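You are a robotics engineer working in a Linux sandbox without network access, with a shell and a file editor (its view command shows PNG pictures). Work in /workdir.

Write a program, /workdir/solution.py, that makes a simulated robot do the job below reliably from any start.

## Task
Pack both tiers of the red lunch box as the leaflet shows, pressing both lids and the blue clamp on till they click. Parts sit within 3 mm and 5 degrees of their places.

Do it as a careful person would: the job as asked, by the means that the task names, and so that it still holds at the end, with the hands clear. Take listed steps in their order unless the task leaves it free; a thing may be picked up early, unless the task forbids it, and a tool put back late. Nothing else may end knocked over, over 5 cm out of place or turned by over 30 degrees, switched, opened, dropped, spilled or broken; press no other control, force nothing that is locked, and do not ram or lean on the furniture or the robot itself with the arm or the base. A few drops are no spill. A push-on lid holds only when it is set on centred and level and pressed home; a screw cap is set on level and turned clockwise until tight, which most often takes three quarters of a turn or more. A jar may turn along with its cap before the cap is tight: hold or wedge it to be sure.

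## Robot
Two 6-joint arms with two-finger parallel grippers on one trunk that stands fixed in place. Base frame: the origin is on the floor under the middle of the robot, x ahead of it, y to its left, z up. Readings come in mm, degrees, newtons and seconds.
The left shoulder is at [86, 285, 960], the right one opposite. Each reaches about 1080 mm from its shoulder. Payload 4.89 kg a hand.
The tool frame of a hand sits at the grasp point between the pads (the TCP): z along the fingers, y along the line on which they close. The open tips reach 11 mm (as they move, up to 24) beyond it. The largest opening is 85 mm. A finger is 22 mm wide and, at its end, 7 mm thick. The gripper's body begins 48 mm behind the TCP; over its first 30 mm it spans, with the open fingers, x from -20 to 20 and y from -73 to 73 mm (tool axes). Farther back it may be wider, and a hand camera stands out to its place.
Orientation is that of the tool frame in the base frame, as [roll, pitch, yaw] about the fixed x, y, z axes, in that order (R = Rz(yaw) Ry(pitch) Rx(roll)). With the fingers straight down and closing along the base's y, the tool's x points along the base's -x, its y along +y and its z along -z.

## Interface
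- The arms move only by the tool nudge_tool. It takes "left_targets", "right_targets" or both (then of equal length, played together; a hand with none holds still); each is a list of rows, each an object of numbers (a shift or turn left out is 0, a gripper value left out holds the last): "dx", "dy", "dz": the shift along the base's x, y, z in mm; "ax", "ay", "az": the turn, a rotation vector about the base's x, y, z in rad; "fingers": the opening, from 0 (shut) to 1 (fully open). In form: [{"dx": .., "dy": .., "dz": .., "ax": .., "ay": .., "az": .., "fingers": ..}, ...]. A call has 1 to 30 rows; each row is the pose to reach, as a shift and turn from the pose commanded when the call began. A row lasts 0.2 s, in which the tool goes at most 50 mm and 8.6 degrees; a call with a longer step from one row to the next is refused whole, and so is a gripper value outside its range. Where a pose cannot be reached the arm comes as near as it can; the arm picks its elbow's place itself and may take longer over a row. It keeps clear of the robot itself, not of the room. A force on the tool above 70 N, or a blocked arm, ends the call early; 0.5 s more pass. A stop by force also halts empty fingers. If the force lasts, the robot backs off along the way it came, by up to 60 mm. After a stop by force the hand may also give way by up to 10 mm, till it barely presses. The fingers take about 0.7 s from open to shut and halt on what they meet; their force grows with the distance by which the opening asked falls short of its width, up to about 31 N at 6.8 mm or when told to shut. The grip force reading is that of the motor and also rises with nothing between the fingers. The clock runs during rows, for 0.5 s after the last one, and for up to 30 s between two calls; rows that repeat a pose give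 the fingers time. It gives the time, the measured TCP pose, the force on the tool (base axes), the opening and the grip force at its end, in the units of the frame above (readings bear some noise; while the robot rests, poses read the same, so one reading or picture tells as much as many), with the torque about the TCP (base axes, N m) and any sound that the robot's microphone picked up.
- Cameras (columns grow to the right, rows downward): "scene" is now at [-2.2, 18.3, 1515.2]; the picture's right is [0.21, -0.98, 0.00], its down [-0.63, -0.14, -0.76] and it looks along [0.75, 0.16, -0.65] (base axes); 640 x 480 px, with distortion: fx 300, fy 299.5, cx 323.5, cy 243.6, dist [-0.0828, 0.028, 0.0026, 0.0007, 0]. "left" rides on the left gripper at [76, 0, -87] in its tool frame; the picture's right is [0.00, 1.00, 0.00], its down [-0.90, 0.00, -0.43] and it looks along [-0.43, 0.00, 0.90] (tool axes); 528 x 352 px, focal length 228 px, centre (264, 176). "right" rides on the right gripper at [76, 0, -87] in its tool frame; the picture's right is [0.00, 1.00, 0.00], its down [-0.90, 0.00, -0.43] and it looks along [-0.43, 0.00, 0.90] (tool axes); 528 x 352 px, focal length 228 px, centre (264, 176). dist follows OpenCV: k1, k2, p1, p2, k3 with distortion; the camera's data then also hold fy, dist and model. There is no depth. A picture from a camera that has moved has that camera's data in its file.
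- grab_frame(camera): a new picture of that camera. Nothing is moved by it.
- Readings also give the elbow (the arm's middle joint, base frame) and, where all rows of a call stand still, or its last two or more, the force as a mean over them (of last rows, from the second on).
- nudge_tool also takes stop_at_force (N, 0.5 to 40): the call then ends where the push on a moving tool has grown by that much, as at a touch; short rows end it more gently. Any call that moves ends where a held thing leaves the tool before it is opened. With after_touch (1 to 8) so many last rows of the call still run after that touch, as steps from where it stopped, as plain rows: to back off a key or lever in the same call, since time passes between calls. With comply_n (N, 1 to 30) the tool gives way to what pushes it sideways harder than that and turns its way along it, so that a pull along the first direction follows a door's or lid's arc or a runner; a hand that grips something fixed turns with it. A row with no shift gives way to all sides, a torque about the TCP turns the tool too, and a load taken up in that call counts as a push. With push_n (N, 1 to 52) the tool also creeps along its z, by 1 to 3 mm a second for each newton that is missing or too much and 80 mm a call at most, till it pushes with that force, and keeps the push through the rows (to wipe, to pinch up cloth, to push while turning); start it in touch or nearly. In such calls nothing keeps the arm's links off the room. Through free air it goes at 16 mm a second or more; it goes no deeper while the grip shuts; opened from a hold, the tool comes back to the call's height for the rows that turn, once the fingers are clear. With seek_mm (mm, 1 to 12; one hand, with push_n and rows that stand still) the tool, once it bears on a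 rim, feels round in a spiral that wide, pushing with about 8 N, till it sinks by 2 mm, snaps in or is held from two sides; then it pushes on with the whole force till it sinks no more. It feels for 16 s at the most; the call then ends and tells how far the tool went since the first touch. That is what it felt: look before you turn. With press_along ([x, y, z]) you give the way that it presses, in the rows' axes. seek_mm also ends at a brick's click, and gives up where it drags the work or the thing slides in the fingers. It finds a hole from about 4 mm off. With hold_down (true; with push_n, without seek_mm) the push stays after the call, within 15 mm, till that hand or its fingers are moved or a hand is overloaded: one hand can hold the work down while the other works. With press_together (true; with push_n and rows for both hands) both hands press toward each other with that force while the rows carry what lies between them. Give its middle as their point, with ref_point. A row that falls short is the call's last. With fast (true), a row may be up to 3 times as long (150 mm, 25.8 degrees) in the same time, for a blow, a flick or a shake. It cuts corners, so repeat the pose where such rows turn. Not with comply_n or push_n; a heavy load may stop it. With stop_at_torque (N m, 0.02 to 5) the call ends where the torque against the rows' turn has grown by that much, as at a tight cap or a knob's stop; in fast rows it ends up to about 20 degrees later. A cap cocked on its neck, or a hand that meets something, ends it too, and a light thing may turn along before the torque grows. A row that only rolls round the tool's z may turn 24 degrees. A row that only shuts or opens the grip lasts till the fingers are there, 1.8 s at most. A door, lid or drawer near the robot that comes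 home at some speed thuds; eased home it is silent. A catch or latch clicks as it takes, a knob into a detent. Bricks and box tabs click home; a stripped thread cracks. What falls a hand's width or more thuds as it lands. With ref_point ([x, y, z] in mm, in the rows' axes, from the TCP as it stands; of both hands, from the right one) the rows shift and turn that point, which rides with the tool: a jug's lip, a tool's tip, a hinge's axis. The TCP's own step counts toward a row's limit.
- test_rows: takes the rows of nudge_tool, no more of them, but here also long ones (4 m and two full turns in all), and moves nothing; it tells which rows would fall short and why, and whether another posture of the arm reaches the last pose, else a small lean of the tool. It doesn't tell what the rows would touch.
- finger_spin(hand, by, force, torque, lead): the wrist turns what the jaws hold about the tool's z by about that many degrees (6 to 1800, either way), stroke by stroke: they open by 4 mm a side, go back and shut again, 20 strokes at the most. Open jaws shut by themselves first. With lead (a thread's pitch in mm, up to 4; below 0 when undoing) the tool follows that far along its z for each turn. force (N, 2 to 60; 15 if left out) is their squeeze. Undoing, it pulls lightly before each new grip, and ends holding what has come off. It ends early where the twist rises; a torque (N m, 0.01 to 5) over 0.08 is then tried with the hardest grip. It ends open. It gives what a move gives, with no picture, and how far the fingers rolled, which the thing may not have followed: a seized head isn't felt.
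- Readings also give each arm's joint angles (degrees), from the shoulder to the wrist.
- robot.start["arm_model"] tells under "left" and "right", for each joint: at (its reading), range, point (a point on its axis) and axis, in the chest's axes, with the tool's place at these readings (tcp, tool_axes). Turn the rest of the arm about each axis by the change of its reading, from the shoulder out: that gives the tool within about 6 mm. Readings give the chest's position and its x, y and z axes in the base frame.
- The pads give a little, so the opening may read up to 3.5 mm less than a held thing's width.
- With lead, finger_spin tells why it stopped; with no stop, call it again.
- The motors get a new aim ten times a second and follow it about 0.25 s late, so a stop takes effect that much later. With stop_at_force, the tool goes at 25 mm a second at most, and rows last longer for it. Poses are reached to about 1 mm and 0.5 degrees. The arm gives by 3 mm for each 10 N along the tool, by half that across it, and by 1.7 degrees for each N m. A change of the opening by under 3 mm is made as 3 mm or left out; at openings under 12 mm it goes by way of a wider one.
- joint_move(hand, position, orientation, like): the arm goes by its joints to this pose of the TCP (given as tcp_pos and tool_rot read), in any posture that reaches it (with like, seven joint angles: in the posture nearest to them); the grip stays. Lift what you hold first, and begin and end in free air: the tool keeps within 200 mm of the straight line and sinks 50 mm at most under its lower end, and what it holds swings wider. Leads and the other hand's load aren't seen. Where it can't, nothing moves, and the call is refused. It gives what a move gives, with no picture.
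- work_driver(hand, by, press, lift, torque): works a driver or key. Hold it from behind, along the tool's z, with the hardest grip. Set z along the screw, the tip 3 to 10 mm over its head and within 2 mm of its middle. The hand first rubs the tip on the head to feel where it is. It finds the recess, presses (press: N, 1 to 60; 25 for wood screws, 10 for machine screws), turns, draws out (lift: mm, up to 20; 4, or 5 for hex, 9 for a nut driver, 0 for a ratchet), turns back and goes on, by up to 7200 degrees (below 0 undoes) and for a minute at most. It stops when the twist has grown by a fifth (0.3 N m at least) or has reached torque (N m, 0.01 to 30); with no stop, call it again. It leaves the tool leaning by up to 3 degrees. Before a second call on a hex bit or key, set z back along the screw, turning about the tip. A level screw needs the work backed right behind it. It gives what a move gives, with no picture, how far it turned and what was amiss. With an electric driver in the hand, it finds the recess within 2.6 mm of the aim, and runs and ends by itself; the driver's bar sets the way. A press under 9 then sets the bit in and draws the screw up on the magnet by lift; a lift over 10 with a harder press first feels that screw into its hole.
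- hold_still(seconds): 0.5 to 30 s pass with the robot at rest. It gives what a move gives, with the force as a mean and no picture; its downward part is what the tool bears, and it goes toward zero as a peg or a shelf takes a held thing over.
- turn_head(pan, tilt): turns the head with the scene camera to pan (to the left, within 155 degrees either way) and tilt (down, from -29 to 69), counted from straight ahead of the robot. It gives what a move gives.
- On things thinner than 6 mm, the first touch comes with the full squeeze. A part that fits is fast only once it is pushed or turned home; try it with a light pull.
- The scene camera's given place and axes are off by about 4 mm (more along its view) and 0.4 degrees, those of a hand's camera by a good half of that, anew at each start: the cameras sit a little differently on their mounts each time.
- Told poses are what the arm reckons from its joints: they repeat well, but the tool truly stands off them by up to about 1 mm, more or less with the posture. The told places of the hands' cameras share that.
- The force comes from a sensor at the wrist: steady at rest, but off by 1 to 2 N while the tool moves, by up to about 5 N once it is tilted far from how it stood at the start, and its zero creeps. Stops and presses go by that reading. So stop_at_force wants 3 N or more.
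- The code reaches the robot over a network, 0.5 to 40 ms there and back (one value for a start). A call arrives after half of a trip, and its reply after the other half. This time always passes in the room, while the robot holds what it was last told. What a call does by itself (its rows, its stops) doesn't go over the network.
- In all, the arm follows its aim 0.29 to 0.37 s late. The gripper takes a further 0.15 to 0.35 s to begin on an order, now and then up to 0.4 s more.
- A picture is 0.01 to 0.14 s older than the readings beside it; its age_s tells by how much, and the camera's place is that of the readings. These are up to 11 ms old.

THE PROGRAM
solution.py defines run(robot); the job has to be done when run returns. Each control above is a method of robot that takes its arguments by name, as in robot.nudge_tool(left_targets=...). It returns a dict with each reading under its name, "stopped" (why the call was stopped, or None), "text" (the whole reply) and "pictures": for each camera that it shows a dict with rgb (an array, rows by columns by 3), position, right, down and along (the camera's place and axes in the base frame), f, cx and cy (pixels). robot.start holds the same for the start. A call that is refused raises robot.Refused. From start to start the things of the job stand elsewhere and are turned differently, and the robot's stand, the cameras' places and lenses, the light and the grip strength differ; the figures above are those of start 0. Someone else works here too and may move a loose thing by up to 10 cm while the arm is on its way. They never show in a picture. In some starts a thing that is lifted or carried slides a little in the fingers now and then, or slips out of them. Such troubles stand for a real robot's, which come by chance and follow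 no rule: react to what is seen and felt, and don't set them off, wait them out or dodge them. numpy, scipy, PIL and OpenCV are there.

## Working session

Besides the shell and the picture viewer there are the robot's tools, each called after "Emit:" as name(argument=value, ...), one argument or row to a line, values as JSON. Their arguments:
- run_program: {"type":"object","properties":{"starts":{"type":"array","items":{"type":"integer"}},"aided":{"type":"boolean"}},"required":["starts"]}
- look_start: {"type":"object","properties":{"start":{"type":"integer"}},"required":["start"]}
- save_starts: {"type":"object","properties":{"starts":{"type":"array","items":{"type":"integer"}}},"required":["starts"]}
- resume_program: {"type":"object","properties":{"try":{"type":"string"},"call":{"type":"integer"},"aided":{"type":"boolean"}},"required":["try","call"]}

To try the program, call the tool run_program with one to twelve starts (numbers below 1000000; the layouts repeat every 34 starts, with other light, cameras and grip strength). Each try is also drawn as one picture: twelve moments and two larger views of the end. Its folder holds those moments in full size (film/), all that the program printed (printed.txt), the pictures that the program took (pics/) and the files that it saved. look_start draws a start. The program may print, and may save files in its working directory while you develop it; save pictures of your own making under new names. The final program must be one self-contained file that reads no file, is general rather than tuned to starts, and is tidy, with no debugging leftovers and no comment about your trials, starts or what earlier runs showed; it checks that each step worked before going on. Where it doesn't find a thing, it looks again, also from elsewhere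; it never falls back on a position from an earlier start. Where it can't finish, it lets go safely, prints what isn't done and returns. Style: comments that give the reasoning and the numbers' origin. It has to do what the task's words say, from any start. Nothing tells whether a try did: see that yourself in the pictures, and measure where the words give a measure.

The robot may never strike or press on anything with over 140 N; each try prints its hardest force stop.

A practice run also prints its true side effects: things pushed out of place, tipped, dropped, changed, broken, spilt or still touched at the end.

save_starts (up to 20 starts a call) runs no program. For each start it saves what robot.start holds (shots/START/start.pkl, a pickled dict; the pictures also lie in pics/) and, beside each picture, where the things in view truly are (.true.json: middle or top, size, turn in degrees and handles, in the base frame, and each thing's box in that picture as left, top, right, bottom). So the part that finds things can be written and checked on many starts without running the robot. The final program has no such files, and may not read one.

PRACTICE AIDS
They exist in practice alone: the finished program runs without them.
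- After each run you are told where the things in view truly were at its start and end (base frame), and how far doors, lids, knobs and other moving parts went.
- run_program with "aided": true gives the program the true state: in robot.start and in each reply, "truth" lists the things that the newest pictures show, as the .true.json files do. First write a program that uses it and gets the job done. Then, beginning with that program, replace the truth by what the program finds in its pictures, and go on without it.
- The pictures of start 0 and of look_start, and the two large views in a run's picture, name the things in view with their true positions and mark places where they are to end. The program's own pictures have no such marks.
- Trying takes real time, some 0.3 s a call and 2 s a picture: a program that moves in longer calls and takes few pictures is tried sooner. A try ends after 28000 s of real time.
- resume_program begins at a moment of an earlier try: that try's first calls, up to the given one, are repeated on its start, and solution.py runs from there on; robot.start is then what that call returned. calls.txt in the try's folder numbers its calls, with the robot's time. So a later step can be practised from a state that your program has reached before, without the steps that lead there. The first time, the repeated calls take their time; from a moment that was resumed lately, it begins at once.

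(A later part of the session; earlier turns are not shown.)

View /workdir/tmp/a.png

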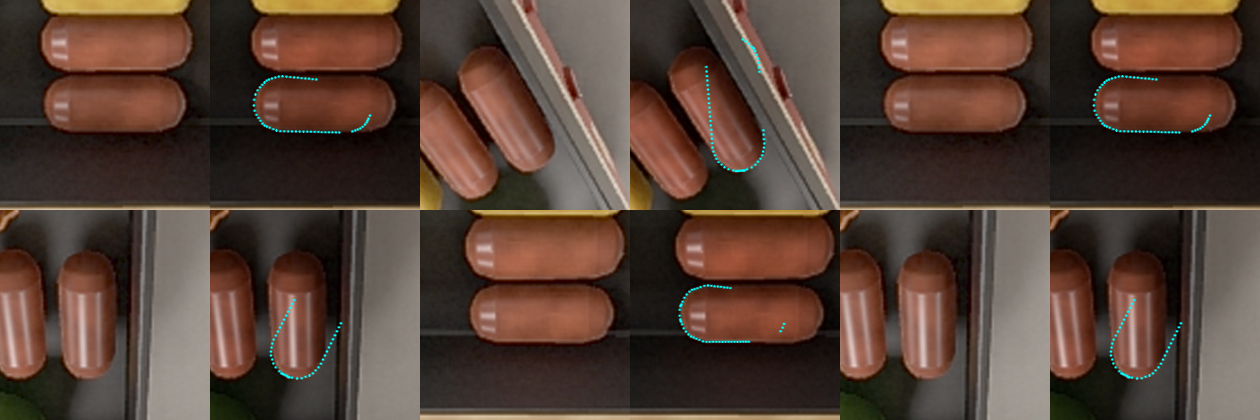

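```bash
cd /workdir; wc -l src/*.py; ls dev; cat src/d_table.py
```

```text
   157 src/a_geometry.py
   176 src/b_shapes.py
   356 src/c_vision.py
   450 src/d_table.py
   334 src/e_arm.py
   245 src/f_plan.py
   448 src/g_job.py
  2166 total
all.sh
build.py
data.py
e1.py
e10.py
e11.py
e12.py
e13.py
e14.py
e15.py
e16.py
e17.py
e18.py
e19.py
e2.py
e20.py
e21.py
e22.py
e23.py
e24.py
e25.py
e26.py
e27.py
e28.py
e29.py
e3.py
e30.py
e31.py
e32.py
e33.py
e34.py
e35.py
e4.py
e5.py
e6.py
e7.py
e8.py
e9.py
ed.py
ev.py
exp1.py
exp10.py
exp11.py
exp2.py
exp3.py
exp4.py
exp5.py
exp6.py
exp7.py
exp8.py
exp9.py
explib.py
fx.py
hooks.py
lg.py
m1.py
m2.py
m3.py
meas.py
p1.py
p2.py
p3.py
shapefit.py
sol.py
survey_prog.py
t1.py
t10.py
t11.py
t12.py
t13.py
t14.py
t2.py
t3.py
t4.py
t5.py
t6.py
t7.py
t8.py
t9.py
two.sh


# -------------------------------------------------------- what is on the table

CELL = 4.0              # of the maps of the table
MAP = block(np.arange(460, 1100, CELL), np.arange(-800, 840, CELL), [0]).reshape(160, -1, 3)
STOCK = ((BOX, 1), (LID, 1), (TIER, 1), (INNER_LID, 1), (CLAMP, 1), (DIVIDER, 1), (SALAD, 1), (STEW, 1),
         (OMELETTE, 2), (TOAST, 2), (ROLL, 3), (TOMATO, 2), (SAUSAGE, 2), (BROCCOLI, 2))
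FOUND = 0.3             # the least support of a thing that is really there
SURE = 0.5              # food that is fitted rightly in close views mostly has more
TOPPLED = 62            # the tilt of a floret that lies on its side
FLORET_RESTS = np.array([np.eye(3), turn(X * 180)] + [turn(Z * a) @ turn(X * TOPPLED) for a in range(0, 360, 10)])
# What the edges leave open: a roll is nearly round, and toast may be fitted to its neighbour's edge.
SESAME_TRIALS = {shape: np.array([pose(axes=turn(X * a) @ turn(Z * b)) @ pose(shift)
                                  for a in range(0, 360, step) for b in (0, 180) for shift in shifts])
                 for shape, step, shifts in ((ROLL, 2, [0 * X]),
                                             (TOAST, 90, block(np.arange(-2, 2.1), np.arange(-6, 6.1, 0.75), [0])))}
OUTLINED = 0.42         # the same for the weakest support of a big part


def orientations(shape, fallen):
    """The ways in which such a part may lie, coarsely; symmetric ones only once."""
    if shape in (TOMATO, BROCCOLI):
        return [np.eye(3)]
    if shape.form == 'round':
        return [np.eye(3)] + [turn(Z * a) @ turn(X * b) for a in range(0, 360, 20) for b in (15, 30, 50, 99)]
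    if shape.form == 'long':
        rolls = [0] if shape is SAUSAGE else range(0, 180, 15)
        leans = [turn(Y * b) @ turn(X * c) for b in (-30, -15, 0, 15, 30) for c in rolls] + [turn(Y * 90)]
        return [turn(Z * a) @ lean for a in range(0, 180, 12) for lean in leans]
    leans = [np.eye(3)]
    if fallen:
        leans += [turn(axis * b) for axis in (X, Y) for b in (-25, -12, 12, 25)]
        leans += [turn(axis * b) for axis in (X, Y) for b in (-90, 90)] + [turn(X * 180)]
    return [turn(Z * a) @ lean for a in range(0, 180, 6) for lean in leans]


def twins(shape, place):
    """The poses in which the part lies just the same."""
    return [place @ pose(axes=turn(Z * a)) for a in range(0, 360, 15 if shape.form == 'round' else 180)]


def mismatch(shape, a, b):
    """The angle between two orientations, leaving aside what looks the same."""
    if shape.form == 'round':
        return angle(a[:3, 2], b[:3, 2])
    if shape is SAUSAGE:
        return 90 - abs(90 - angle(a[:3, 0], b[:3, 0]))
    agreement = (a[:3, :3] * b[:3, :3]).sum(0)
    flips = np.array([(1, 1, 1), (-1, -1, 1), (1, -1, -1), (-1, 1, -1)])[:4 if shape.form == 'long' else 2]
    return float(np.degrees(np.arccos(np.clip(((flips @ agreement).max() - 1) / 2, -1, 1))))


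def squared(axes):
    """The nearest orientation with one of the part's own axes upright."""
    k = np.argmax(np.abs(axes[2]))
    return turn_onto(axes[:, k] * np.sign(axes[2, k]), Z) @ axes


class Table:
    """The table and all things on it, as learned from pictures."""

    def __init__(self):
        self.edge = None        # points along the table's edge
        self.inside = None      # map: distance from that edge
        self.board = None
        self.things = []

    def of(self, shape):
        return [thing for thing in self.things if thing.shape is shape]

    def without(self, *things):
        return [thing for thing in self.things if thing not in things]

    def ground(self, points):
        """The height of the table or the board under the points."""
        return TABLE + 2 * BOARD.half[2] * (self.board.covers(points) if self.board else 0 * points[..., 0])

    def floor(self, thing, points):
        """The height at which the thing would rest at these points.  A small one may
        have fallen into any of the box's parts, a big one onto the box."""
        if thing.packed or thing.shape is BOARD:
            return thing.level + 0 * points[..., 0]
        level, small = self.ground(points), thing.shape.radius < 60
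        for other in self.things:
            if other.shape in FLOORS and (small or other.packed):
                height = FLOORS[other.shape] - other.shape.half[2] if small else other.shape.half[2]
                level = np.maximum(level, (other.middle[2] + height) * other.covers(points))
        return level

    def room(self, things):
        """A map of the distance to these things, the board's edge and the table's."""
        taken = ((self.inside == 0) | (self.board.covers(MAP, 2) & ~self.board.covers(MAP, -2))).astype(np.uint8)
        for thing in things:
            cells = ((thing.corners() - MAP[0, 0])[:, 1::-1] / CELL).round().astype(np.int32)
            cv2.fillConvexPoly(taken, cv2.convexHull(cells), 1)
        return ndimage.distance_transform_edt(1 - taken) * CELL

    def space(self, thing, place, ignored=()):
        """The space around a thing when it is in this pose."""
        others = self.without(thing, *ignored)
        there = Thing(thing.shape, place)
        rim = max([other.corners()[:, 2].max() for other in others
                   if other.shape.form == 'flat' and other.shape is not LEAFLET and other.covers(there.middle)] + [TABLE])
        return Space(self, others, there.corners()[:, 2].min(), rim)

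    # ---- searching

    def evidence(self, view, shape, others):
        """Per pixel, how much it looks like the shape and whether it counts at all:
        known things of a similar colour say nothing about what is behind them."""
        value = view.colour(shape.colour)
        alike = {shape.colour}.union(*[group for group in LOOK_ALIKES if shape.colour in group])
        label = np.full_like(value, 2)
        view.paint(label, self.edge, 0)
        for other in sorted(others, key=lambda thing: thing.corners()[:, 2].min()):
            known = other.shape is LEAFLET or other.shape.colour in alike or shape is BOARD
            for points in other.shape.outline:
                if other.shape in FLOORS:       # nor do its walls; only its opening shows anything
                    view.paint(label, moved(other.pose, points), 2)
                    points = points[points[:, 2] == points[:, 2].max()]
                view.paint(label, moved(other.pose, points), 2 if known else int(other.shape is BOARD))
        label = cv2.dilate(label, disc(3))
        if shape is TOAST:
            value = np.where(label == 1, np.maximum(view.colour('crust'), value // 4), value)
        weight = view.free * (label < 2)
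        return np.dstack([value / np.float32(255) * weight, weight]).astype(np.float32)

    @staticmethod
    def votes(points, views, images):
        """The share of views in which each point has the colour; near views count more."""
        total = 0
        for view, image in zip(views, images):
            nearness = 300 ** 2 / ((points - view.eye) ** 2).sum(-1, keepdims=True)
            total = total + view.read(image, view.project(points)) * nearness
        return total[..., 0] / (total[..., 1] + 0.15)

    def candidates(self, thing, views, images, radius):
        """Spots around the thing where there is a patch of its colour and size."""
        shape = thing.shape
        apart = np.linalg.norm(MAP[..., :2] - thing.middle[:2], axis=2)
        allowed = (self.inside > 0) & (apart < radius + shape.radius)
        points = MAP[allowed]
        points[:, 2] = self.floor(thing, points) + np.percentile(shape.skin[:, 2], 70) + shape.half[2]
        votes = np.zeros(allowed.shape)
        votes[allowed] = self.votes(points, views, images)
        size = np.sqrt(shape.half[0] * shape.half[1]) / CELL
        inner, outer = (ndimage.gaussian_filter(votes, k * size) / (ndimage.gaussian_filter(1.0 * allowed, k * size) + 0.01)
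                        for k in (0.5, 1.3))
        votes = inner - outer
        peaks = (votes == ndimage.maximum_filter(votes, int(2.2 * shape.half[:2].mean() / CELL) | 1))
        peaks &= (votes > max(0.02, 0.3 * votes.max())) & allowed
        spots = MAP[peaks][np.argsort(-votes[peaks])]
        spots[:, 2] = self.floor(thing, spots) + shape.half[2]
        return spots

    def rough_poses(self, shape, views, images, spot, fallen):
        """The poses near a spot that best keep the shape within its colour in all views."""
        cell = float(np.clip(shape.radius / 22, 1.5, 4))
        span = np.array([1.3 * shape.radius + 12] * 2 + [shape.radius + 12 if fallen else shape.half[2] + 16])
        count = (2 * span / cell).astype(int)
        grid = self.votes(np.indices(count).transpose(1, 2, 3, 0) * cell + spot - span, views, images)
        axes = np.array(orientations(shape, fallen))
        points = shape.sparse[:60 if len(axes) > 400 else 150, :3] @ axes.transpose(0, 2, 1)
        places = np.tile(spot, (len(axes), 1))
        steps = block((-1, 0, 1), (-1, 0, 1), (-1, 0, 1) if fallen else (0,))
        for stride in (4, 4, 2, 2, 1):
            trials = places[:, None] + steps * stride * cell
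            cloud = trials[:, :, None] + points[:, None]
            floor = self.ground(cloud) if fallen else spot[2] - shape.half[2]
            sunk = (floor - cloud[..., 2]).max(-1)
            lift = np.maximum(sunk, 0) if fallen else sunk
            cloud[..., 2] += lift[..., None]
            trials[..., 2] += lift
            index = np.clip(((cloud - spot + span) / cell + 0.5).astype(int), 0, count - 1)
            merit = ndimage.gaussian_filter(grid, stride / 3)[index[..., 0], index[..., 1], index[..., 2]].mean(-1)
            places, merit = trials[np.arange(len(axes)), merit.argmax(1)], merit.max(1)
            keep = np.argsort(-merit)[:max(90, 2 * len(axes) // 3)]
            axes, points, places = axes[keep], points[keep], places[keep]
        poses = []
        for candidate in sorted(map(pose, places, axes), key=lambda place: -self.overlap(shape, place, views, images)):
            if len(poses) < 5 and all(mismatch(shape, candidate, other) > 20 for other in poses):
                poses.append(candidate)
        return poses

    @staticmethod
    def overlap(shape, place, views, images):
        """The pixels of its colour that a shape would cover, less the other ones."""
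        total = 0.0
        for view, image in zip(views, images):
            cover = np.zeros(image.shape[:2], np.uint8)
            for points in shape.outline:
                view.paint(cover, moved(place, points), 1)
            x, y, wide, high = cv2.boundingRect(cover)
            window = np.s_[y:y + high, x:x + wide]
            total += image[window][cover[window] > 0].sum(0) @ (2.5, -1)
        return total

    def settled(self, thing):
        """The nearest pose in which the thing lies flat on what is under it."""
        axes = np.eye(3) if thing.shape.form == 'round' else squared(thing.pose[:3, :3])
        if thing.shape is BROCCOLI:
            axes = FLORET_RESTS[np.argmax(FLORET_RESTS[:, :, 2] @ thing.pose[:3, 2])]
        elif thing.shape is ROLL and abs(axes[2, 0]) < 0.5:
            # It is round enough to stay turned about its length.
            rolled = heading((axes.T @ thing.pose[:3, :3])[1:, 1])
            axes = axes @ turn(X * rolled * (abs(rolled) > 4.5))
        depth = (thing.shape.corners @ axes[2]).min()
        return pose(np.r_[thing.middle[:2], self.floor(thing, thing.middle) - depth], axes)

    def may_lean(self, thing, others):
        """Whether the thing is close enough to another, or to the board's edge, to lean on it."""
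        cloud = thing.cloud()
        near = [other.cloud() for other in others if other is not self.board and not other.packed
                and length(other.middle - thing.middle) < other.shape.radius + thing.shape.radius + 3]
        return (any(cKDTree(points).query(cloud)[0].min() < 3 for points in near)
                or bool((self.board.covers(cloud, 3) & ~self.board.covers(cloud, -3)).any()))

    def refine(self, thing, views, others, starts):
        """Fits the thing from each of the poses and keeps the best.  Lying flat is
        likelier than leaning, and can be measured better, so it gets a bonus: a
        large one where there is nothing to lean on."""
        def attempt(start, prior, reaches, if_flat):
            thing.pose = start
            if prior is RESTING:
                thing.pose = self.settled(thing)
            fit([thing], views, [prior], others, reaches)
            sunk = (self.ground(thing.cloud()) - thing.cloud()[:, 2]).max()
            score = support(thing, views, others)
            # Nothing here is thin enough to prop a part up by less than 3 mm.
            propped = np.abs(thing.corners() - moved(self.settled(thing), thing.shape.corners))[:, 2].max() > 3
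            bonus = 1 if propped else if_flat * (1 if prior is not RESTING or self.may_lean(thing, others) else 1.3)
            if thing.shape in SESAME:
                bonus *= 1 + strewn(thing.shape, np.array(twins(thing.shape, thing.pose)), views, others).max() / 3
            return score * bonus / (1 + max(sunk - 1.5, 0) / 8), score, thing.pose

        def best(results):
            _, thing.score, thing.pose = max(results, key=lambda result: result[0])

        top = thing.pose[:3, 2]
        best([attempt(start, leeway(6, 12), (6, 4, 3, 2, 1.5), 1.08) for start in starts])
        reaches = (1.5, 1.5) if thing.shape is TOAST else (4, 3, 2, 1.5)
        best([attempt(start, prior, reaches, bonus) for start in self.right_side_up(thing, views, others, top)
              for prior, bonus in ((leeway(4, 8), 0.7), (RESTING, 1.08))])

    def right_side_up(self, thing, views, others, top):
        """The outline does not tell which side of a food is its top.  These are its
        poses with z through the top; `top` is what was believed so far."""
        if thing.shape is TOMATO:
            return [pose(thing.middle)]
        if thing.shape is BROCCOLI:
            merit = crowned(thing, views, others, FLORET_RESTS[:, :, 2])
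            return [pose(thing.middle, FLORET_RESTS[k]) for k in {0, np.argmax(merit)}]
        if thing.shape in SESAME:
            poses = np.vstack([start @ SESAME_TRIALS[thing.shape] for start in (thing.pose, self.settled(thing))])
            flat = np.cos(4 * np.arctan2(poses[:, 2, 1], poses[:, 2, 2]))
            aside = np.linalg.norm(poses[:, :3, 3] - thing.middle, axis=1)
            likely = 0.05 * flat + (0.25 if thing.packed else 0.07) * poses[:, :3, 2] @ top - aside / 60
            return [poses[np.argmax(strewn(thing.shape, poses, views, others) + likely)]]
        if thing.shape.form != 'long' and thing.shape is not DIVIDER:
            return [thing.pose]
        if thing.shape is SAUSAGE:
            return [pose(thing.middle, turn(Z * heading(thing.pose[:3, 0])) @ turn(Y * (angle(thing.pose[:3, 0], Z) - 90)))]
        sides = [thing.pose @ pose(axes=turn(X * a)) for a in (0, 90, 180, 270)]
        # Top and bottom look alike; one that tumbled points away from where it came from.
        likely = top + Z + 0.3 * unit(thing.middle - (self.board.middle if thing.origin is None else thing.origin))
        return [max(sides[k::2], key=lambda side: side[:3, 2] @ likely) for k in range(1 + (thing.shape is OMELETTE))]

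    def search(self, like, views, others, count=1, radius=1e4, fallen=False):
        """Up to `count` things like this one within a radius of it, the surest first."""
        shape, found = like.shape, []
        images = [self.evidence(view, shape, others) for view in views]
        for spot in self.candidates(like, views, images, radius)[:count + 2]:
            best = sorted((k for k, view in enumerate(views) if view.read(view.free, view.project(spot)) > 0),
                          key=lambda k: length(views[k].eye - spot))[:6]
            if not best:
                continue
            close = [views[k] for k in best]
            starts = self.rough_poses(shape, close, [images[k] for k in best], spot, fallen or shape.form != 'flat')
            thing = copy.copy(like)
            self.refine(thing, close, others, starts + [pose(spot, like.pose[:3, :3])])
            found.append(thing)
            if sum(thing.score > 0.6 for thing in found) >= count:
                break
        kept = []
        for thing in sorted(found, key=lambda thing: -thing.score):
            if thing.score > FOUND and all(length(thing.middle - other.middle) > 1.5 * shape.half.min() + 3
                                           for other in kept + others if other.shape.form == shape.form):
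                kept.append(thing)
        return kept[:count]

    # ---- keeping track

    def shift(self, thing, place):
        """Notes a thing's new pose.  What is packed goes along with the box's parts."""
        motion = place @ inverse(thing.pose)
        for other in self.things:
            if other is thing or (other.packed and thing.packed and thing.shape in FLOORS):
                other.pose = motion @ other.pose

    def follow(self, base, views, *ignored):
        """Measures a part of the box again; returns whether it is still about where it was."""
        others, results = self.without(base, *ignored), []
        for shift in (0 * X, 10 * X, -10 * X, 10 * Y, -10 * Y, 35 * X, -35 * X):
            again = Thing(base.shape, base.pose @ pose(shift))
            fit([again], views, [RESTING], others, (9, 6, 4, 3, 2, 1.5))
            score = weakest_support(again, views, others)
            results.append((score - 0.08 * (length(again.middle - base.middle) > 3), again.pose))
            if score > 0.62:
                break
        base.score, place = max(results, key=lambda result: result[0])
        if base.score > OUTLINED:
            self.shift(base, place)
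        return base.score > OUTLINED

    def locate(self, thing, views, radius):
        """Finds a thing again within a radius of where it was; returns whether it did."""
        others, again = self.without(thing), copy.copy(thing)
        shifts = (0 * X, 4 * X, -4 * X, 4 * Y, -4 * Y) if thing.packed else (0 * X,)
        self.refine(again, views, others, [thing.pose @ pose(shift) for shift in shifts])
        again.score += 0.02
        found = self.search(thing, views, others, 1, radius, fallen=again.score < 0.45)
        best = max([again] + found, key=lambda other: other.score)
        if best.score < SURE and thing.shape.form == 'long' and len(views) < 5:
            best = max(best, self.comb(best if best.score > FOUND else thing, views, others), key=lambda other: other.score)
        if best.score > FOUND:
            thing.score = best.score
            self.shift(thing, max(twins(thing.shape, best.pose), key=lambda twin: twin[:3, 0] @ thing.pose[:3, 0]))
        return best.score > FOUND

    def comb(self, like, views, others):
        """Tries many poses around a thing by their edges alone.  Colour can mislead: toast
        has that of the board, and rice in the shade that of the table."""
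        trials = []
        for shift, yaw in itertools.product([0 * X] + [turn(Z * a) @ X * 9 for a in range(0, 360, 60)], range(0, 180, 20)):
            trial = copy.copy(like)
            trial.pose = pose(like.middle + shift, turn(Z * yaw))
            trial.pose = self.settled(trial)
            fit([trial], views, [RESTING], others, (8, 5, 3, 2))
            trials.append((support(trial, views, others), trial.pose))
        self.refine(trial, views, others, [place for _, place in sorted(trials, key=lambda result: -result[0])[:3]])
        return trial

    def notice(self, views, subject):
        """Checks that the other things in view are still where they were."""
        if subject.packed and subject.shape is not BOX:
            self.follow(max((thing for thing in self.without(subject) if thing.packed and thing.shape in FLOORS),
                            key=lambda thing: thing.middle[2]), views)
        for thing in self.without(subject)[2:]:
            others = self.without(thing)
            if not thing.packed and in_view(thing, views, others) and support(thing, views, others) < 0.15:
                self.locate(thing, views, 120)

    # ---- the first survey

    def patch(self, colour, views, height, allowed):
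        """The largest patch of a colour on a level plane, as a rectangle on the map."""
        images = [np.dstack([view.colour(colour) / 255 * view.free, view.free]).astype(np.float32) for view in views]
        mask = (self.votes(MAP + Z * height, views, images) > 0.55) & allowed
        labels, count = ndimage.label(ndimage.binary_opening(ndimage.binary_fill_holes(mask), disc(15)))
        if not count:
            raise Trouble(f'nothing of the colour "{colour}" is in view')
        return labels == 1 + np.argmax(np.bincount(labels.ravel())[1:])

    def find_furniture(self, views):
        """Finds the table's edges, the board and the leaflet."""
        top = np.zeros(MAP.shape[:2], np.uint8)
        bare = np.argwhere(self.patch('table', views, TABLE, True))
        cv2.fillConvexPoly(top, cv2.convexHull(bare[:, ::-1].astype(np.int32)), 1)
        self.inside = ndimage.distance_transform_edt(np.pad(top, 1))[1:-1, 1:-1] * CELL
        self.edge = MAP[self.inside == CELL] + Z * TABLE

        wood = MAP[self.patch('wood', views, TABLE + 12, self.inside > 8)]
        middle, _, yaw = cv2.minAreaRect(wood[:, :2].astype(np.float32))
        self.board = self.best_resting(BOARD, views, [pose((*middle, TABLE + 6), turn(Z * (yaw + a)))
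                                                      for a in (0, 90)])

        # The leaflet stands at the back and faces the robot: try all places there.
        white = [np.dstack([(view.colour('white') / 255 - view.colour('table') / 255) * view.free, view.free])
                 .astype(np.float32) for view in views]
        sheet = block(np.linspace(-200, 200, 17), [0], (-143, -135, -156, -164)) @ turn(X * 30)
        signs = np.tile((1, 1, -1, -1), 17)     # white above its lower edge, table below
        starts = [pose((x, y, TABLE + LEAFLET.half[2]), turn(Z * (yaw - 90)))
                  for x in range(980, 1200, 8) for y in range(-300, 301, 12) for yaw in (-8, -4, 0, 4, 8)]
        merit = self.votes(np.array([moved(start, sheet) for start in starts]), views, white) @ signs
        self.things = [self.board, self.best_resting(LEAFLET, views, [starts[np.argmax(merit)]])]

    @staticmethod
    def best_resting(shape, views, starts):
        things = [Thing(shape, start) for start in starts]
        for thing in things:
            fit([thing], views, [RESTING], reaches=(12, 8, 5, 3, 2))
            thing.score = support(thing, views, [])
        return max(things, key=lambda thing: thing.score)

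    def find_stock(self, views, stock=STOCK):
        """Looks for the parts that are still missing; returns the names of those not found."""
        missing = []
        for shape, count in stock:
            for fallen in (False, True) if shape.form == 'flat' else (True,):
                if len(self.of(shape)) < count:
                    self.things += self.search(Thing(shape, pose()), views, self.things,
                                               count - len(self.of(shape)), fallen=fallen)
            missing += [shape.name] * (count - len(self.of(shape)))
        return missing

    def face_box(self, views):
        """Turns the box's x toward the end that has the pale ribs for the divider."""
        box = self.of(BOX)[0]

        def paleness(place):
            points = moved(place, block((17.5, 34.2), (-46.5, 46.5), np.arange(-12, 13, 2)))
            colours = []
            for view in views:
                pixels = view.project(points)
                seen = (view.read(view.free, pixels) > 0) & ~hidden(points, view.eye, self.things)
                colours.append(view.read(view.rgb, pixels[seen]))
            red, green, _ = np.vstack(colours).T
            return np.mean(green / np.maximum(red, 20))

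        box.pose = max(twins(BOX, box.pose), key=paleness)

    def calibrate(self, all_views):
        """Finds each camera's mounting errors from all the things in its views together."""
        for camera in dict.fromkeys(view.camera for view in all_views):
            views = [view for view in all_views if view.camera is camera]
            things = [thing for thing in self.things if thing.shape is not LEAFLET
                      and sum(view.read(view.free, view.project(thing.middle)) for view in views) > 1]
            priors = []
            for thing in things:
                flat = self.settled(thing)
                resting = mismatch(thing.shape, flat, thing.pose) < 0.5
                thing.pose = flat if resting else thing.pose
                priors.append(RESTING if resting else leeway(4, 6))
            fit(things, views, priors, self.without(*things), (4, 3, 2, 1.5), camera)

    def take_stock(self, views):
        """Finds everything.  The big parts first serve to calibrate the cameras,
        which the search for the small ones needs."""
        self.find_furniture(views)
        self.find_stock(views, STOCK[:4])
        self.calibrate(views)
        self.things = self.things[:2]
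        missing = self.find_stock(views)
        self.calibrate(views)
        return missing


# The heights of the floors over the bottoms of these parts.
FLOORS = {BOX: 4.0, INNER_LID: 2.5, TIER: 8.7, LID: 9.7}
```

```bash
cd /workdir; cat src/g_job.py
```

```text
# ------------------------------------------------------------------- the job

class Place:
    """Where the leaflet wants one part: on which base, where along and across the box
    and turned how, and how high its bottom then is over the table."""

    def __init__(self, shape, base, x, y, yaw, level):
        self.shape, self.base, self.level = shape, base, TABLE + level
        self.local = pose((x, y, 0), turn(Z * yaw))
        self.thing, self.done, self.tries = None, False, 0

    def pose(self, base):
        place = base.pose @ self.local
        return pose(np.r_[place[:2, 3], self.level + self.shape.half[2]], place[:3, :3])


def leaflet():
    """The leaflet's steps in their order.  x runs along the box toward the end with the
    ribs; the places were measured on the leaflet's drawings, with the box as the scale."""
    return [Place(shape, base, x, y, yaw, level) for shape, base, level, yaw, spots in (
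        (DIVIDER, BOX, 4, 90, [(26, 0)]),
        (ROLL, BOX, 4, 90, [(-65, 0), (-29.8, 0), (5.4, 0)]),
        (TOAST, BOX, 4, 90, [(41.7, 0), (68.6, 0)]),
        (INNER_LID, BOX, 41, 0, [(0, 0)]),
        (TIER, INNER_LID, 55, 0, [(0, 0)]),
        (SALAD, TIER, 63.7, 0, [(-58.2, 0)]),
        (STEW, TIER, 63.7, 0, [(58.2, 0)]),
        (OMELETTE, TIER, 63.7, 0, [(0, 35.4), (0, 12.4)]),
        (SAUSAGE, TIER, 63.7, 0, [(0, -11.8), (0, -35.2)]),
        (BROCCOLI, TIER, 63.7, 0, [(-55.2, 36), (55.2, 36)]),
        (TOMATO, TIER, 63.7, 0, [(-55.2, -36), (55.2, -36)]),
        (LID, TIER, 96, 0, [(0, 0)]),
        (CLAMP, LID, 15, 90, [(0, 0)])) for x, y in spots]


CLICKING = (INNER_LID, LID, CLAMP)
# The left camera's places (x, y), headings and slants that show its half of the table
# from three sides; the right one's are mirrored.
SURVEY = ((780, 440, 90, 25), (780, 230, 90, 25), (740, 30, 80, 25), (700, 120, 10, 30), (540, 110, 0, 30),
          (560, 450, 0, 30), (720, 430, 0, 30), (780, 560, -90, 25), (780, 300, -90, 25), (720, 80, -70, 30))


class Job:
    def __init__(self, robot):
        self.table = Table()
        self.arms = [Arm(robot, side, self.table) for side in ('left', 'right')]
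        self.active = self.arms[0]
        self.places = leaflet()
        self.surveys = 0
        self.strayed = None         # a part of the box that has to be found again

    def use(self, arm):
        """Only one arm at a time is over the table."""
        for other in self.arms:
            if other is not arm:
                other.park()
        self.active = arm
        return arm

    def base_of(self, place):
        return self.table.of(place.base)[0]

    # ---- looking

    def survey(self):
        """Pictures of the whole table, each time from somewhat different places."""
        shift = np.array(((0, 0, 0), (30, 60, -25), (-20, -60, -25))[self.surveys % 3])
        self.surveys += 1
        views = []
        for arm in self.arms:
            self.use(arm).set_fingers(OPEN)
            for x, y, course, slant in SURVEY:
                eye = (np.array([x, y, 1050]) + shift) * (1, arm.sign, 1)
                arm.travel(arm.within_reach([arm.viewpoint(eye, arm.sign * course, slant)])[0])
                views.append(arm.look())
        return views

    def take_stock(self):
        for arm in self.arms:
            arm.park()
        views = self.survey()
        for arm in self.arms:
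            greys = np.vstack([view.greys()[1] for view in views if view.camera is arm.camera])
            arm.camera.balance = np.median(greys / greys.mean(1, keepdims=True), 0).astype(np.float32)
        if self.table.take_stock(views):
            views += self.survey()
            self.table.find_stock(views)
        if not self.table.of(BOX):
            raise Trouble('the lunch box is not to be seen')
        self.table.face_box(views)
        for arm in self.arms[::-1]:
            tried = []
            while len(tried) < 3 and not self.attempt(self.touch_table, arm, tried):
                self.attempt(self.inspect, self.table.of(BOX)[0])
            for view in views:
                if view.camera is arm.camera:
                    view.tool = shifted(view.tool, Z * arm.bias)
                    view.update()
        self.table.calibrate(views)
        self.strayed = self.table.of(BOX)[0]

    def touch_table(self, arm, tried):
        """Ties the arm's heights to the table, by a touch on a free spot near the box
        that was not tried before; returns whether it could."""
        room = self.table.room(self.table.without(self.table.board) + tried)
        merit = np.minimum(room, 60) - np.linalg.norm(MAP[..., :2] - self.table.of(BOX)[0].middle[:2], axis=2) / 20
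        merit += np.minimum(spare_reach(arm, MAP + Z * (TABLE + 60)) - 20, 0)
        spot = MAP[np.unravel_index(np.argmax(merit), merit.shape)]
        tried.append(Thing(STEW, pose(spot)))
        level, space = float(self.table.ground(spot)), arm.space()
        tools = [pose(spot + Z * (level + tip_reach(16)), turn(Z * yaw) @ turn(Y * 180)) for yaw in range(-90, 91, 30)]
        tool = max(tools, key=lambda tool: space.shaft(arm, tool, 16, ROOMY) - arm.strain(tool))
        self.use(arm).set_fingers(16)
        arm.travel(shifted(tool, Z * 20))
        if not arm.go(shifted(tool, Z * -10), 2, stop_at_force=4):
            raise Trouble('the table is lower than it looks')
        arm.go(shifted(arm.aim, Z * -2.5), pressing=True)
        bias = level + tip_reach(arm.opening) - arm.tool[2, 3]
        arm.rise(25)
        if abs(bias) < 3:       # the arm's reckoning is better than that, so something lay in the way
            arm.bias = bias
            arm.tool = arm.aim = shifted(arm.tool, Z * bias)
        return abs(bias) < 3

    def looker(self, thing):
        """The arm that reaches the thing best, with a preference for the one at work."""
        return self.use(max(self.arms, key=lambda arm: min(spare_reach(arm, thing.middle), 60) + 25 * (arm is self.active)))

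    def inspect(self, thing):
        """Measures a thing from close by.  If it isn't where it was, looks ever farther afield."""
        for attempt in range(4):
            arm = self.looker(thing)
            views = arm.look_at(thing, 3 if thing.shape in (ROLL, TOAST, BROCCOLI) else 2)
            self.table.notice(views, thing)
            # A poor fit is only believed once a look from elsewhere has found nothing better.
            least = 0.43 if attempt == 0 and thing.shape.form == 'long' and not thing.packed else FOUND
            if (self.table.locate(thing, views, 15) and thing.score > least
                    and support(thing, views[-1:], self.table.without(thing)) > 0.2):
                return views
            print(f'The {thing.shape.name} is not where it was; looking for it.')
            thing.packed &= thing.shape in FLOORS
            if not (attempt < 2 and self.table.locate(thing, arm.look_at(thing, 3, 130), 160)):
                views = self.survey()
                self.table.notice(views, thing)
                self.table.locate(thing, views, 1e4)
        raise Trouble(f'the {thing.shape.name} is not to be found')

    # ---- handling

    def take(self, thing, move):
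        arm, grip = self.use(move.arm), move.grip
        space = self.table.space(thing, thing.pose)
        tool = move.start @ grip.tool
        arm.set_fingers(space.widest(arm, tool, grip.width))
        arm.travel(arm.within_reach([tool @ pose(Z * -35)])[0])

        # A last look: someone may have moved it, and this arm's own camera knows best.
        views, before, others = [arm.look()], thing.pose, self.table.without(thing)
        fit([thing], views, [leeway((2, 2, 0.5), (0.5, 0.5, 2))], others, (5, 3, 2, 1.5))
        if support(thing, views, others) < 0.2:
            thing.pose = before
            raise Mishap(f'the {thing.shape.name} has gone from under the hand')
        tool = thing.pose @ inverse(before) @ tool
        arm.go(tool @ pose(Z * -25))
        if arm.go(tool, 4, stop_at_force=6):
            arm.go(tool @ pose(Z * -35))
            raise Mishap(f'the fingers met something beside the {thing.shape.name}')
        if not arm.close_on(grip):
            self.let_go(arm, space.widest(arm, tool, grip.width), 35)
            raise Mishap(f'the fingers missed the {thing.shape.name}')
        arm.load, arm.hold, arm.grip = thing, inverse(grip.tool), grip
        thing.packed, thing.origin = False, thing.middle
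        arm.rise(float(space.lift(thing.corners()[:, 2].min())))

    def let_go(self, arm, opening, lift):
        arm.load = None
        arm.set_fingers(opening)
        arm.rise(lift)

    def measure_load(self, arm):
        """Finds how a rigid part really sits in the hand, and returns a view of the rest.
        Food is squeezed out of shape, so it is better measured once it is set down."""
        thing = arm.load
        if not arm.feels_load():
            raise Mishap(f'the {thing.shape.name} has slipped out of the hand')
        view, others, before, results = arm.look(), self.table.without(thing), thing.pose, []
        around = view.ignoring(thing)
        if thing.shape.form == 'flat':
            # The pads square it up, but it may slide and swivel between them.
            prior = leeway((3, 0.7, 1), (0.3, 6, 1), arm.tool[:3, :3])
            for sag in (0, 5, 10):
                thing.pose = shifted(before, Z * -sag)
                fit([thing], [view], [prior], others, (10, 6, 4, 3, 2, 1.5))
                results.append((weakest_support(thing, [view], others) - sag / 70, thing.pose))
            thing.score, thing.pose = max(results, key=lambda result: result[0])
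            # Held by the very tips, it would give way when it is felt into its place.
            if thing.score < 0.35 or before[2, 3] - thing.middle[2] > 5:
                raise Mishap(f'the {thing.shape.name} does not sit in the hand as it should')
            arm.hold = inverse(arm.tool) @ thing.pose
        return around

    @staticmethod
    def tool_for(arm, goal):
        """The tool pose that puts the load at the goal; round food may face any way."""
        if arm.load.shape.form == 'round':
            planned = goal @ arm.grip.tool
            held = planned @ arm.hold
            goal = pose(goal[:3, 3], turn_onto(held[:3, 2], goal[:3, 2]) @ held[:3, :3])
        return goal @ inverse(arm.hold)

    def put(self, arm, goal, place=None):
        """Sets the load down at the goal, which is its place or a free spot."""
        thing = arm.load
        lift = Z * self.table.space(thing, goal).lift(moved(goal, thing.shape.corners)[:, 2].min())
        views = []
        if place and thing.shape in (INNER_LID, TIER, LID):
            # It will hide its base, so that is measured from both sides first.  The hand keeps
            # its attitude, which makes the camera's errors the same for both.
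            for side in (-1, 1):
                arm.travel(arm.clear_above(shifted(self.tool_for(arm, goal), lift + 15 * Z + side * 110 * goal[:3, 1])))
                views.append(arm.look().ignoring(thing))
        arm.travel(shifted(self.tool_for(arm, goal), lift))
        views.append(self.measure_load(arm))
        if place:
            base = self.base_of(place)
            relative = inverse(base.pose) @ goal
            if not self.table.follow(base, views, thing):
                self.strayed = base
                raise Mishap(f'the {base.shape.name} is not where it was')
            goal = base.pose @ relative
        else:
            self.table.notice(views, thing)
        tool, space = self.tool_for(arm, goal), self.table.space(thing, goal)
        if place and space.shaft(arm, tool, round(arm.opening)) < -1.5:
            raise Mishap(f'the {thing.shape.name} has shifted too far in the hand')
        arm.go(arm.within_reach([shifted(tool, lift)])[0])
        if place and thing.shape.form == 'flat':
            self.seat(arm, goal)
        else:
            arm.go(shifted(tool, Z * -0.3), 3, stop_at_force=4)
            if arm.tool[2, 3] - tool[2, 3] > 4:
                arm.rise(lift[2])
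                raise Mishap(f'the {thing.shape.name} met something on its way down')
        self.let_go(arm, space.widest(arm, arm.tool, arm.grip.width), lift[2])
        if place:
            thing.packed, thing.level = True, place.level
            if thing.shape in CLICKING:
                thing.pose = place.pose(self.base_of(place))

    def seat(self, arm, goal):
        """Lowers a rigid part into its place, where it has about half a millimetre of play."""
        thing, fitting, offset = arm.load, Fitting(arm.load.shape), np.zeros(3)
        arm.clicked = False
        for _ in range(14):
            tool = goal @ pose((*offset[:2], 0), turn(Z * offset[2])) @ inverse(arm.hold)
            arm.go(pose(np.r_[tool[:2, 3], arm.tool[2, 3]], tool[:3, :3]))
            free = arm.sense()
            arm.go(shifted(tool, Z * -1), 1.5, stop_at_force=4)
            above, tried = arm.tool[2, 3] - tool[2, 3], inverse(goal) @ thing.pose
            if above < 0.6 * fitting.heights.min():
                if self.press_home(arm, tool):
                    return
                lever = np.zeros(2)
            else:
                lever = self.feel(arm, free)
            offset = fitting.next_offset(np.r_[tried[:2, 3], heading(tried[:3, 0])], above, lever)
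            arm.go(shifted(arm.tool, Z * (max(fitting.heights.min() - above, 0) + 3)))
        arm.rise(30)
        raise Mishap(f'the {thing.shape.name} does not go in')

    @staticmethod
    def press_home(arm, tool):
        """Presses the part down, till it clicks if it has a catch; returns whether it did."""
        catch = arm.load.shape in CLICKING
        while not arm.clicked and arm.force[2] < (38 if catch else 5) and arm.aim[2, 3] > tool[2, 3] - 18:
            arm.go(shifted(arm.aim, Z * -2), pressing=True)
        arm.go(shifted(arm.aim, Z * (arm.tool[2, 3] - arm.aim[2, 3])))
        return arm.clicked or not catch

    @staticmethod
    def feel(arm, free):
        """Presses lightly on whatever is in the way.  The torque tells where the part bears."""
        arm.go(shifted(arm.aim, Z * -2.5), pressing=True)
        force, torque, _ = (now - before for now, before in zip(arm.sense(), free))
        drop = arm.tool[2, 3] - arm.load.corners()[:, 2].min()
        lever = np.cross(Z, torque + drop * np.cross(Z, force)) / max(force[2], 1)
        return moved(inverse(arm.load.pose), arm.tool[:3, 3] + lever)[:2]

    # ---- deciding

    def takers(self, place):
        """The arms that reach the place."""
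        point = place.pose(self.base_of(place))[:3, 3] + Z * 70
        return [arm for arm in self.arms if spare_reach(arm, point) > 0] or self.arms

    def direct(self, thing, start, place, ignored=()):
        goal, there = place.pose(self.base_of(place)), copy.copy(thing)
        there.pose = start
        return best_move(self.arms, there, [(twin, 0) for twin in twins(thing.shape, goal)],
                         self.table.space(thing, start, ignored), self.table.space(thing, goal, ignored))

    def aside(self, thing, takers, keep_clear=(), ignored=()):
        goals = resting_goals(self.table, thing, free_spots(self.table, thing, self.arms, takers, keep_clear))
        return best_move(self.arms, thing, goals, self.table.space(thing, thing.pose, ignored),
                         Space(self.table, self.table.without(thing))) if goals else None

    def plan(self, thing, place, ignored=()):
        """The next move toward a place, and whether it gets there.  A detour by a free spot
        is worth it where it saves much leaning or squeezing."""
        direct = self.direct(thing, thing.pose, place, ignored)
        if direct and direct.cost < 11:
            return direct, True
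        detour = self.aside(thing, self.takers(place), ignored=ignored)
        if detour and angle(detour.goal[:3, 2], Z) < 5:
            then = self.direct(thing, detour.goal, place, ignored)
            if not then or (direct and direct.cost < detour.cost + then.cost + 3):
                return direct, True
        return (direct, True) if direct and (not detour or direct.cost < detour.cost) else (detour, False)

    def carry(self, thing, move, place=None):
        if not move:
            raise Mishap(f'there is no way to move the {thing.shape.name}')
        thing.mishaps += 1      # unless all goes well
        self.take(thing, move)
        self.put(move.arm, move.goal, place)
        thing.mishaps -= 1

    def make_room(self, thing, place):
        """Moves away a loose neighbour that keeps the hand from the thing or its place."""
        goal = Thing(thing.shape, place.pose(self.base_of(place)))
        loose = sorted((other for other in self.table.without(thing)[2:] if not other.packed), key=lambda other: min(
            cKDTree(other.cloud()).query([thing.middle + 30 * Z, goal.middle + 60 * Z])[0]))
        for count in range(1, min(len(loose), 4) + 1):
            if self.plan(thing, place, loose[:count])[0]:
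                blocker = loose[count - 1]
                self.inspect(blocker)
                self.carry(blocker, self.aside(blocker, self.arms, [Thing(LID, thing.pose), Thing(BOARD, goal.pose)]))
                return
        raise Mishap(f'the {thing.shape.name} cannot be gripped')

    def draw_box_near(self):
        """Makes the next move toward having the box within reach; returns whether it is."""
        box = self.table.of(BOX)[0]
        goal, in_way = nearer_box(self.table, self.arms, [place for place in self.places if not place.done])
        if np.allclose(goal, box.pose):
            return True
        thing = min(in_way, key=lambda thing: thing.tilt, default=box)
        self.inspect(thing)
        if in_way:
            self.carry(thing, self.aside(thing, self.arms, [Thing(BOX, goal @ pose(shift)) for shift in block((-12, 12), (-12, 12), [0])]))
        else:
            self.carry(box, best_move(self.arms, box, [(goal, 0)], self.table.space(box, box.pose), self.table.space(box, goal)))
            box.packed = True
            self.inspect(box)
        return False

    def recover(self):
        """Empties the hand after a mishap.  What it may still hold is set down on a free spot."""
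        arm = self.active
        thing = arm.load
        if not thing:
            return
        if not arm.feels_load():
            self.let_go(arm, arm.opening, 20)
            thing.pose = self.table.settled(thing)
            return
        goals = resting_goals(self.table, thing, free_spots(self.table, thing, [arm], [arm]))
        goal = End(arm, arm.space(), thing.shape, goals, [arm.grip], False).best(0, 1e3)[1]
        tool = self.tool_for(arm, pose(goals[0][0][:3, 3], thing.pose[:3, :3]) if goal is None else goal)
        arm.travel(shifted(tool, Z * 40))
        arm.go(tool, 3, stop_at_force=4)
        self.let_go(arm, arm.grip.width + 16, 35)

    def attempt(self, step, *arguments):
        """Runs one step of the job and returns its result; None after a mishap."""
        try:
            self.recover()
            if self.strayed:
                self.inspect(self.strayed)
                self.strayed = None
            return step(*arguments)
        except Mishap as mishap:
            print(f'Trying again: {mishap}.')

    def misplaced(self, place, allowed):
        thing, goal = place.thing, place.pose(self.base_of(place))
        offset = thing.middle - goal[:3, 3]
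        turned = {TOMATO: 0, SAUSAGE: mismatch(SAUSAGE, thing.pose, goal), BROCCOLI: thing.tilt / 8}.get(
            thing.shape, max(mismatch(thing.shape, thing.pose, goal), thing.tilt))
        return length(offset[:2]) > allowed or abs(offset[2]) > 2.5 or turned > 1.7 * allowed

    def choose(self, place):
        """Of the loose parts of its kind, the one that lies best."""
        for _ in range(3):
            loose = [thing for thing in self.table.of(place.shape) if all(thing is not other.thing for other in self.places)]
            if loose:
                return min(loose, key=lambda thing: thing.tilt + length(thing.middle - self.base_of(place).middle) / 20)
            self.table.find_stock(self.survey())
        raise Trouble(f'no {place.shape.name} is to be found')

    def work_on(self, place):
        """Looks at the place's part, and makes the next move if it isn't in place."""
        thing = place.thing = place.thing or self.choose(place)
        if place is self.places[0] and not thing.packed and place.tries < 8 and not self.draw_box_near():
            return
        views = self.inspect(thing)
        if thing.shape not in CLICKING and not self.misplaced(place, min(1.7 + 0.3 * place.tries, 2.7)):
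            place.done, thing.packed, thing.level = True, True, place.level
            self.recheck(place, views)
            return
        move, arrives = self.plan(thing, place)
        if not move:
            self.make_room(thing, place)
            return
        self.carry(thing, move, place if arrives else None)
        place.done = arrives and thing.shape in CLICKING

    def recheck(self, place, views):
        """The fingers may have nudged what was packed before."""
        for other in self.places:
            if other.done and other.base is place.base and other is not place:
                others = self.table.without(other.thing)
                if in_view(other.thing, views, others):
                    fit([other.thing], views, [leeway((3, 3, 0.3), (1, 1, 4))], others, (5, 3, 2, 1.5))
                    other.done = not self.misplaced(other, 2.7)

    def pack(self):
        self.take_stock()
        while open_places := [place for place in self.places if not place.done]:
            place = open_places[0]
            if place.tries > 16:
                raise Trouble(f'the {place.shape.name} does not get into its place')
            self.attempt(self.work_on, place)
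            place.tries += 1


def run(robot):
    job = Job(robot)
    try:
        job.pack()
        print('The lunch box is packed and closed.')
    except (Trouble, Mishap) as trouble:
        print(f'Stopping: {trouble}. Not done:', ', '.join(place.shape.name for place in job.places if not place.done))
    job.strayed = None
    for arm in (job.active, *job.arms):
        job.attempt(arm.park)
```

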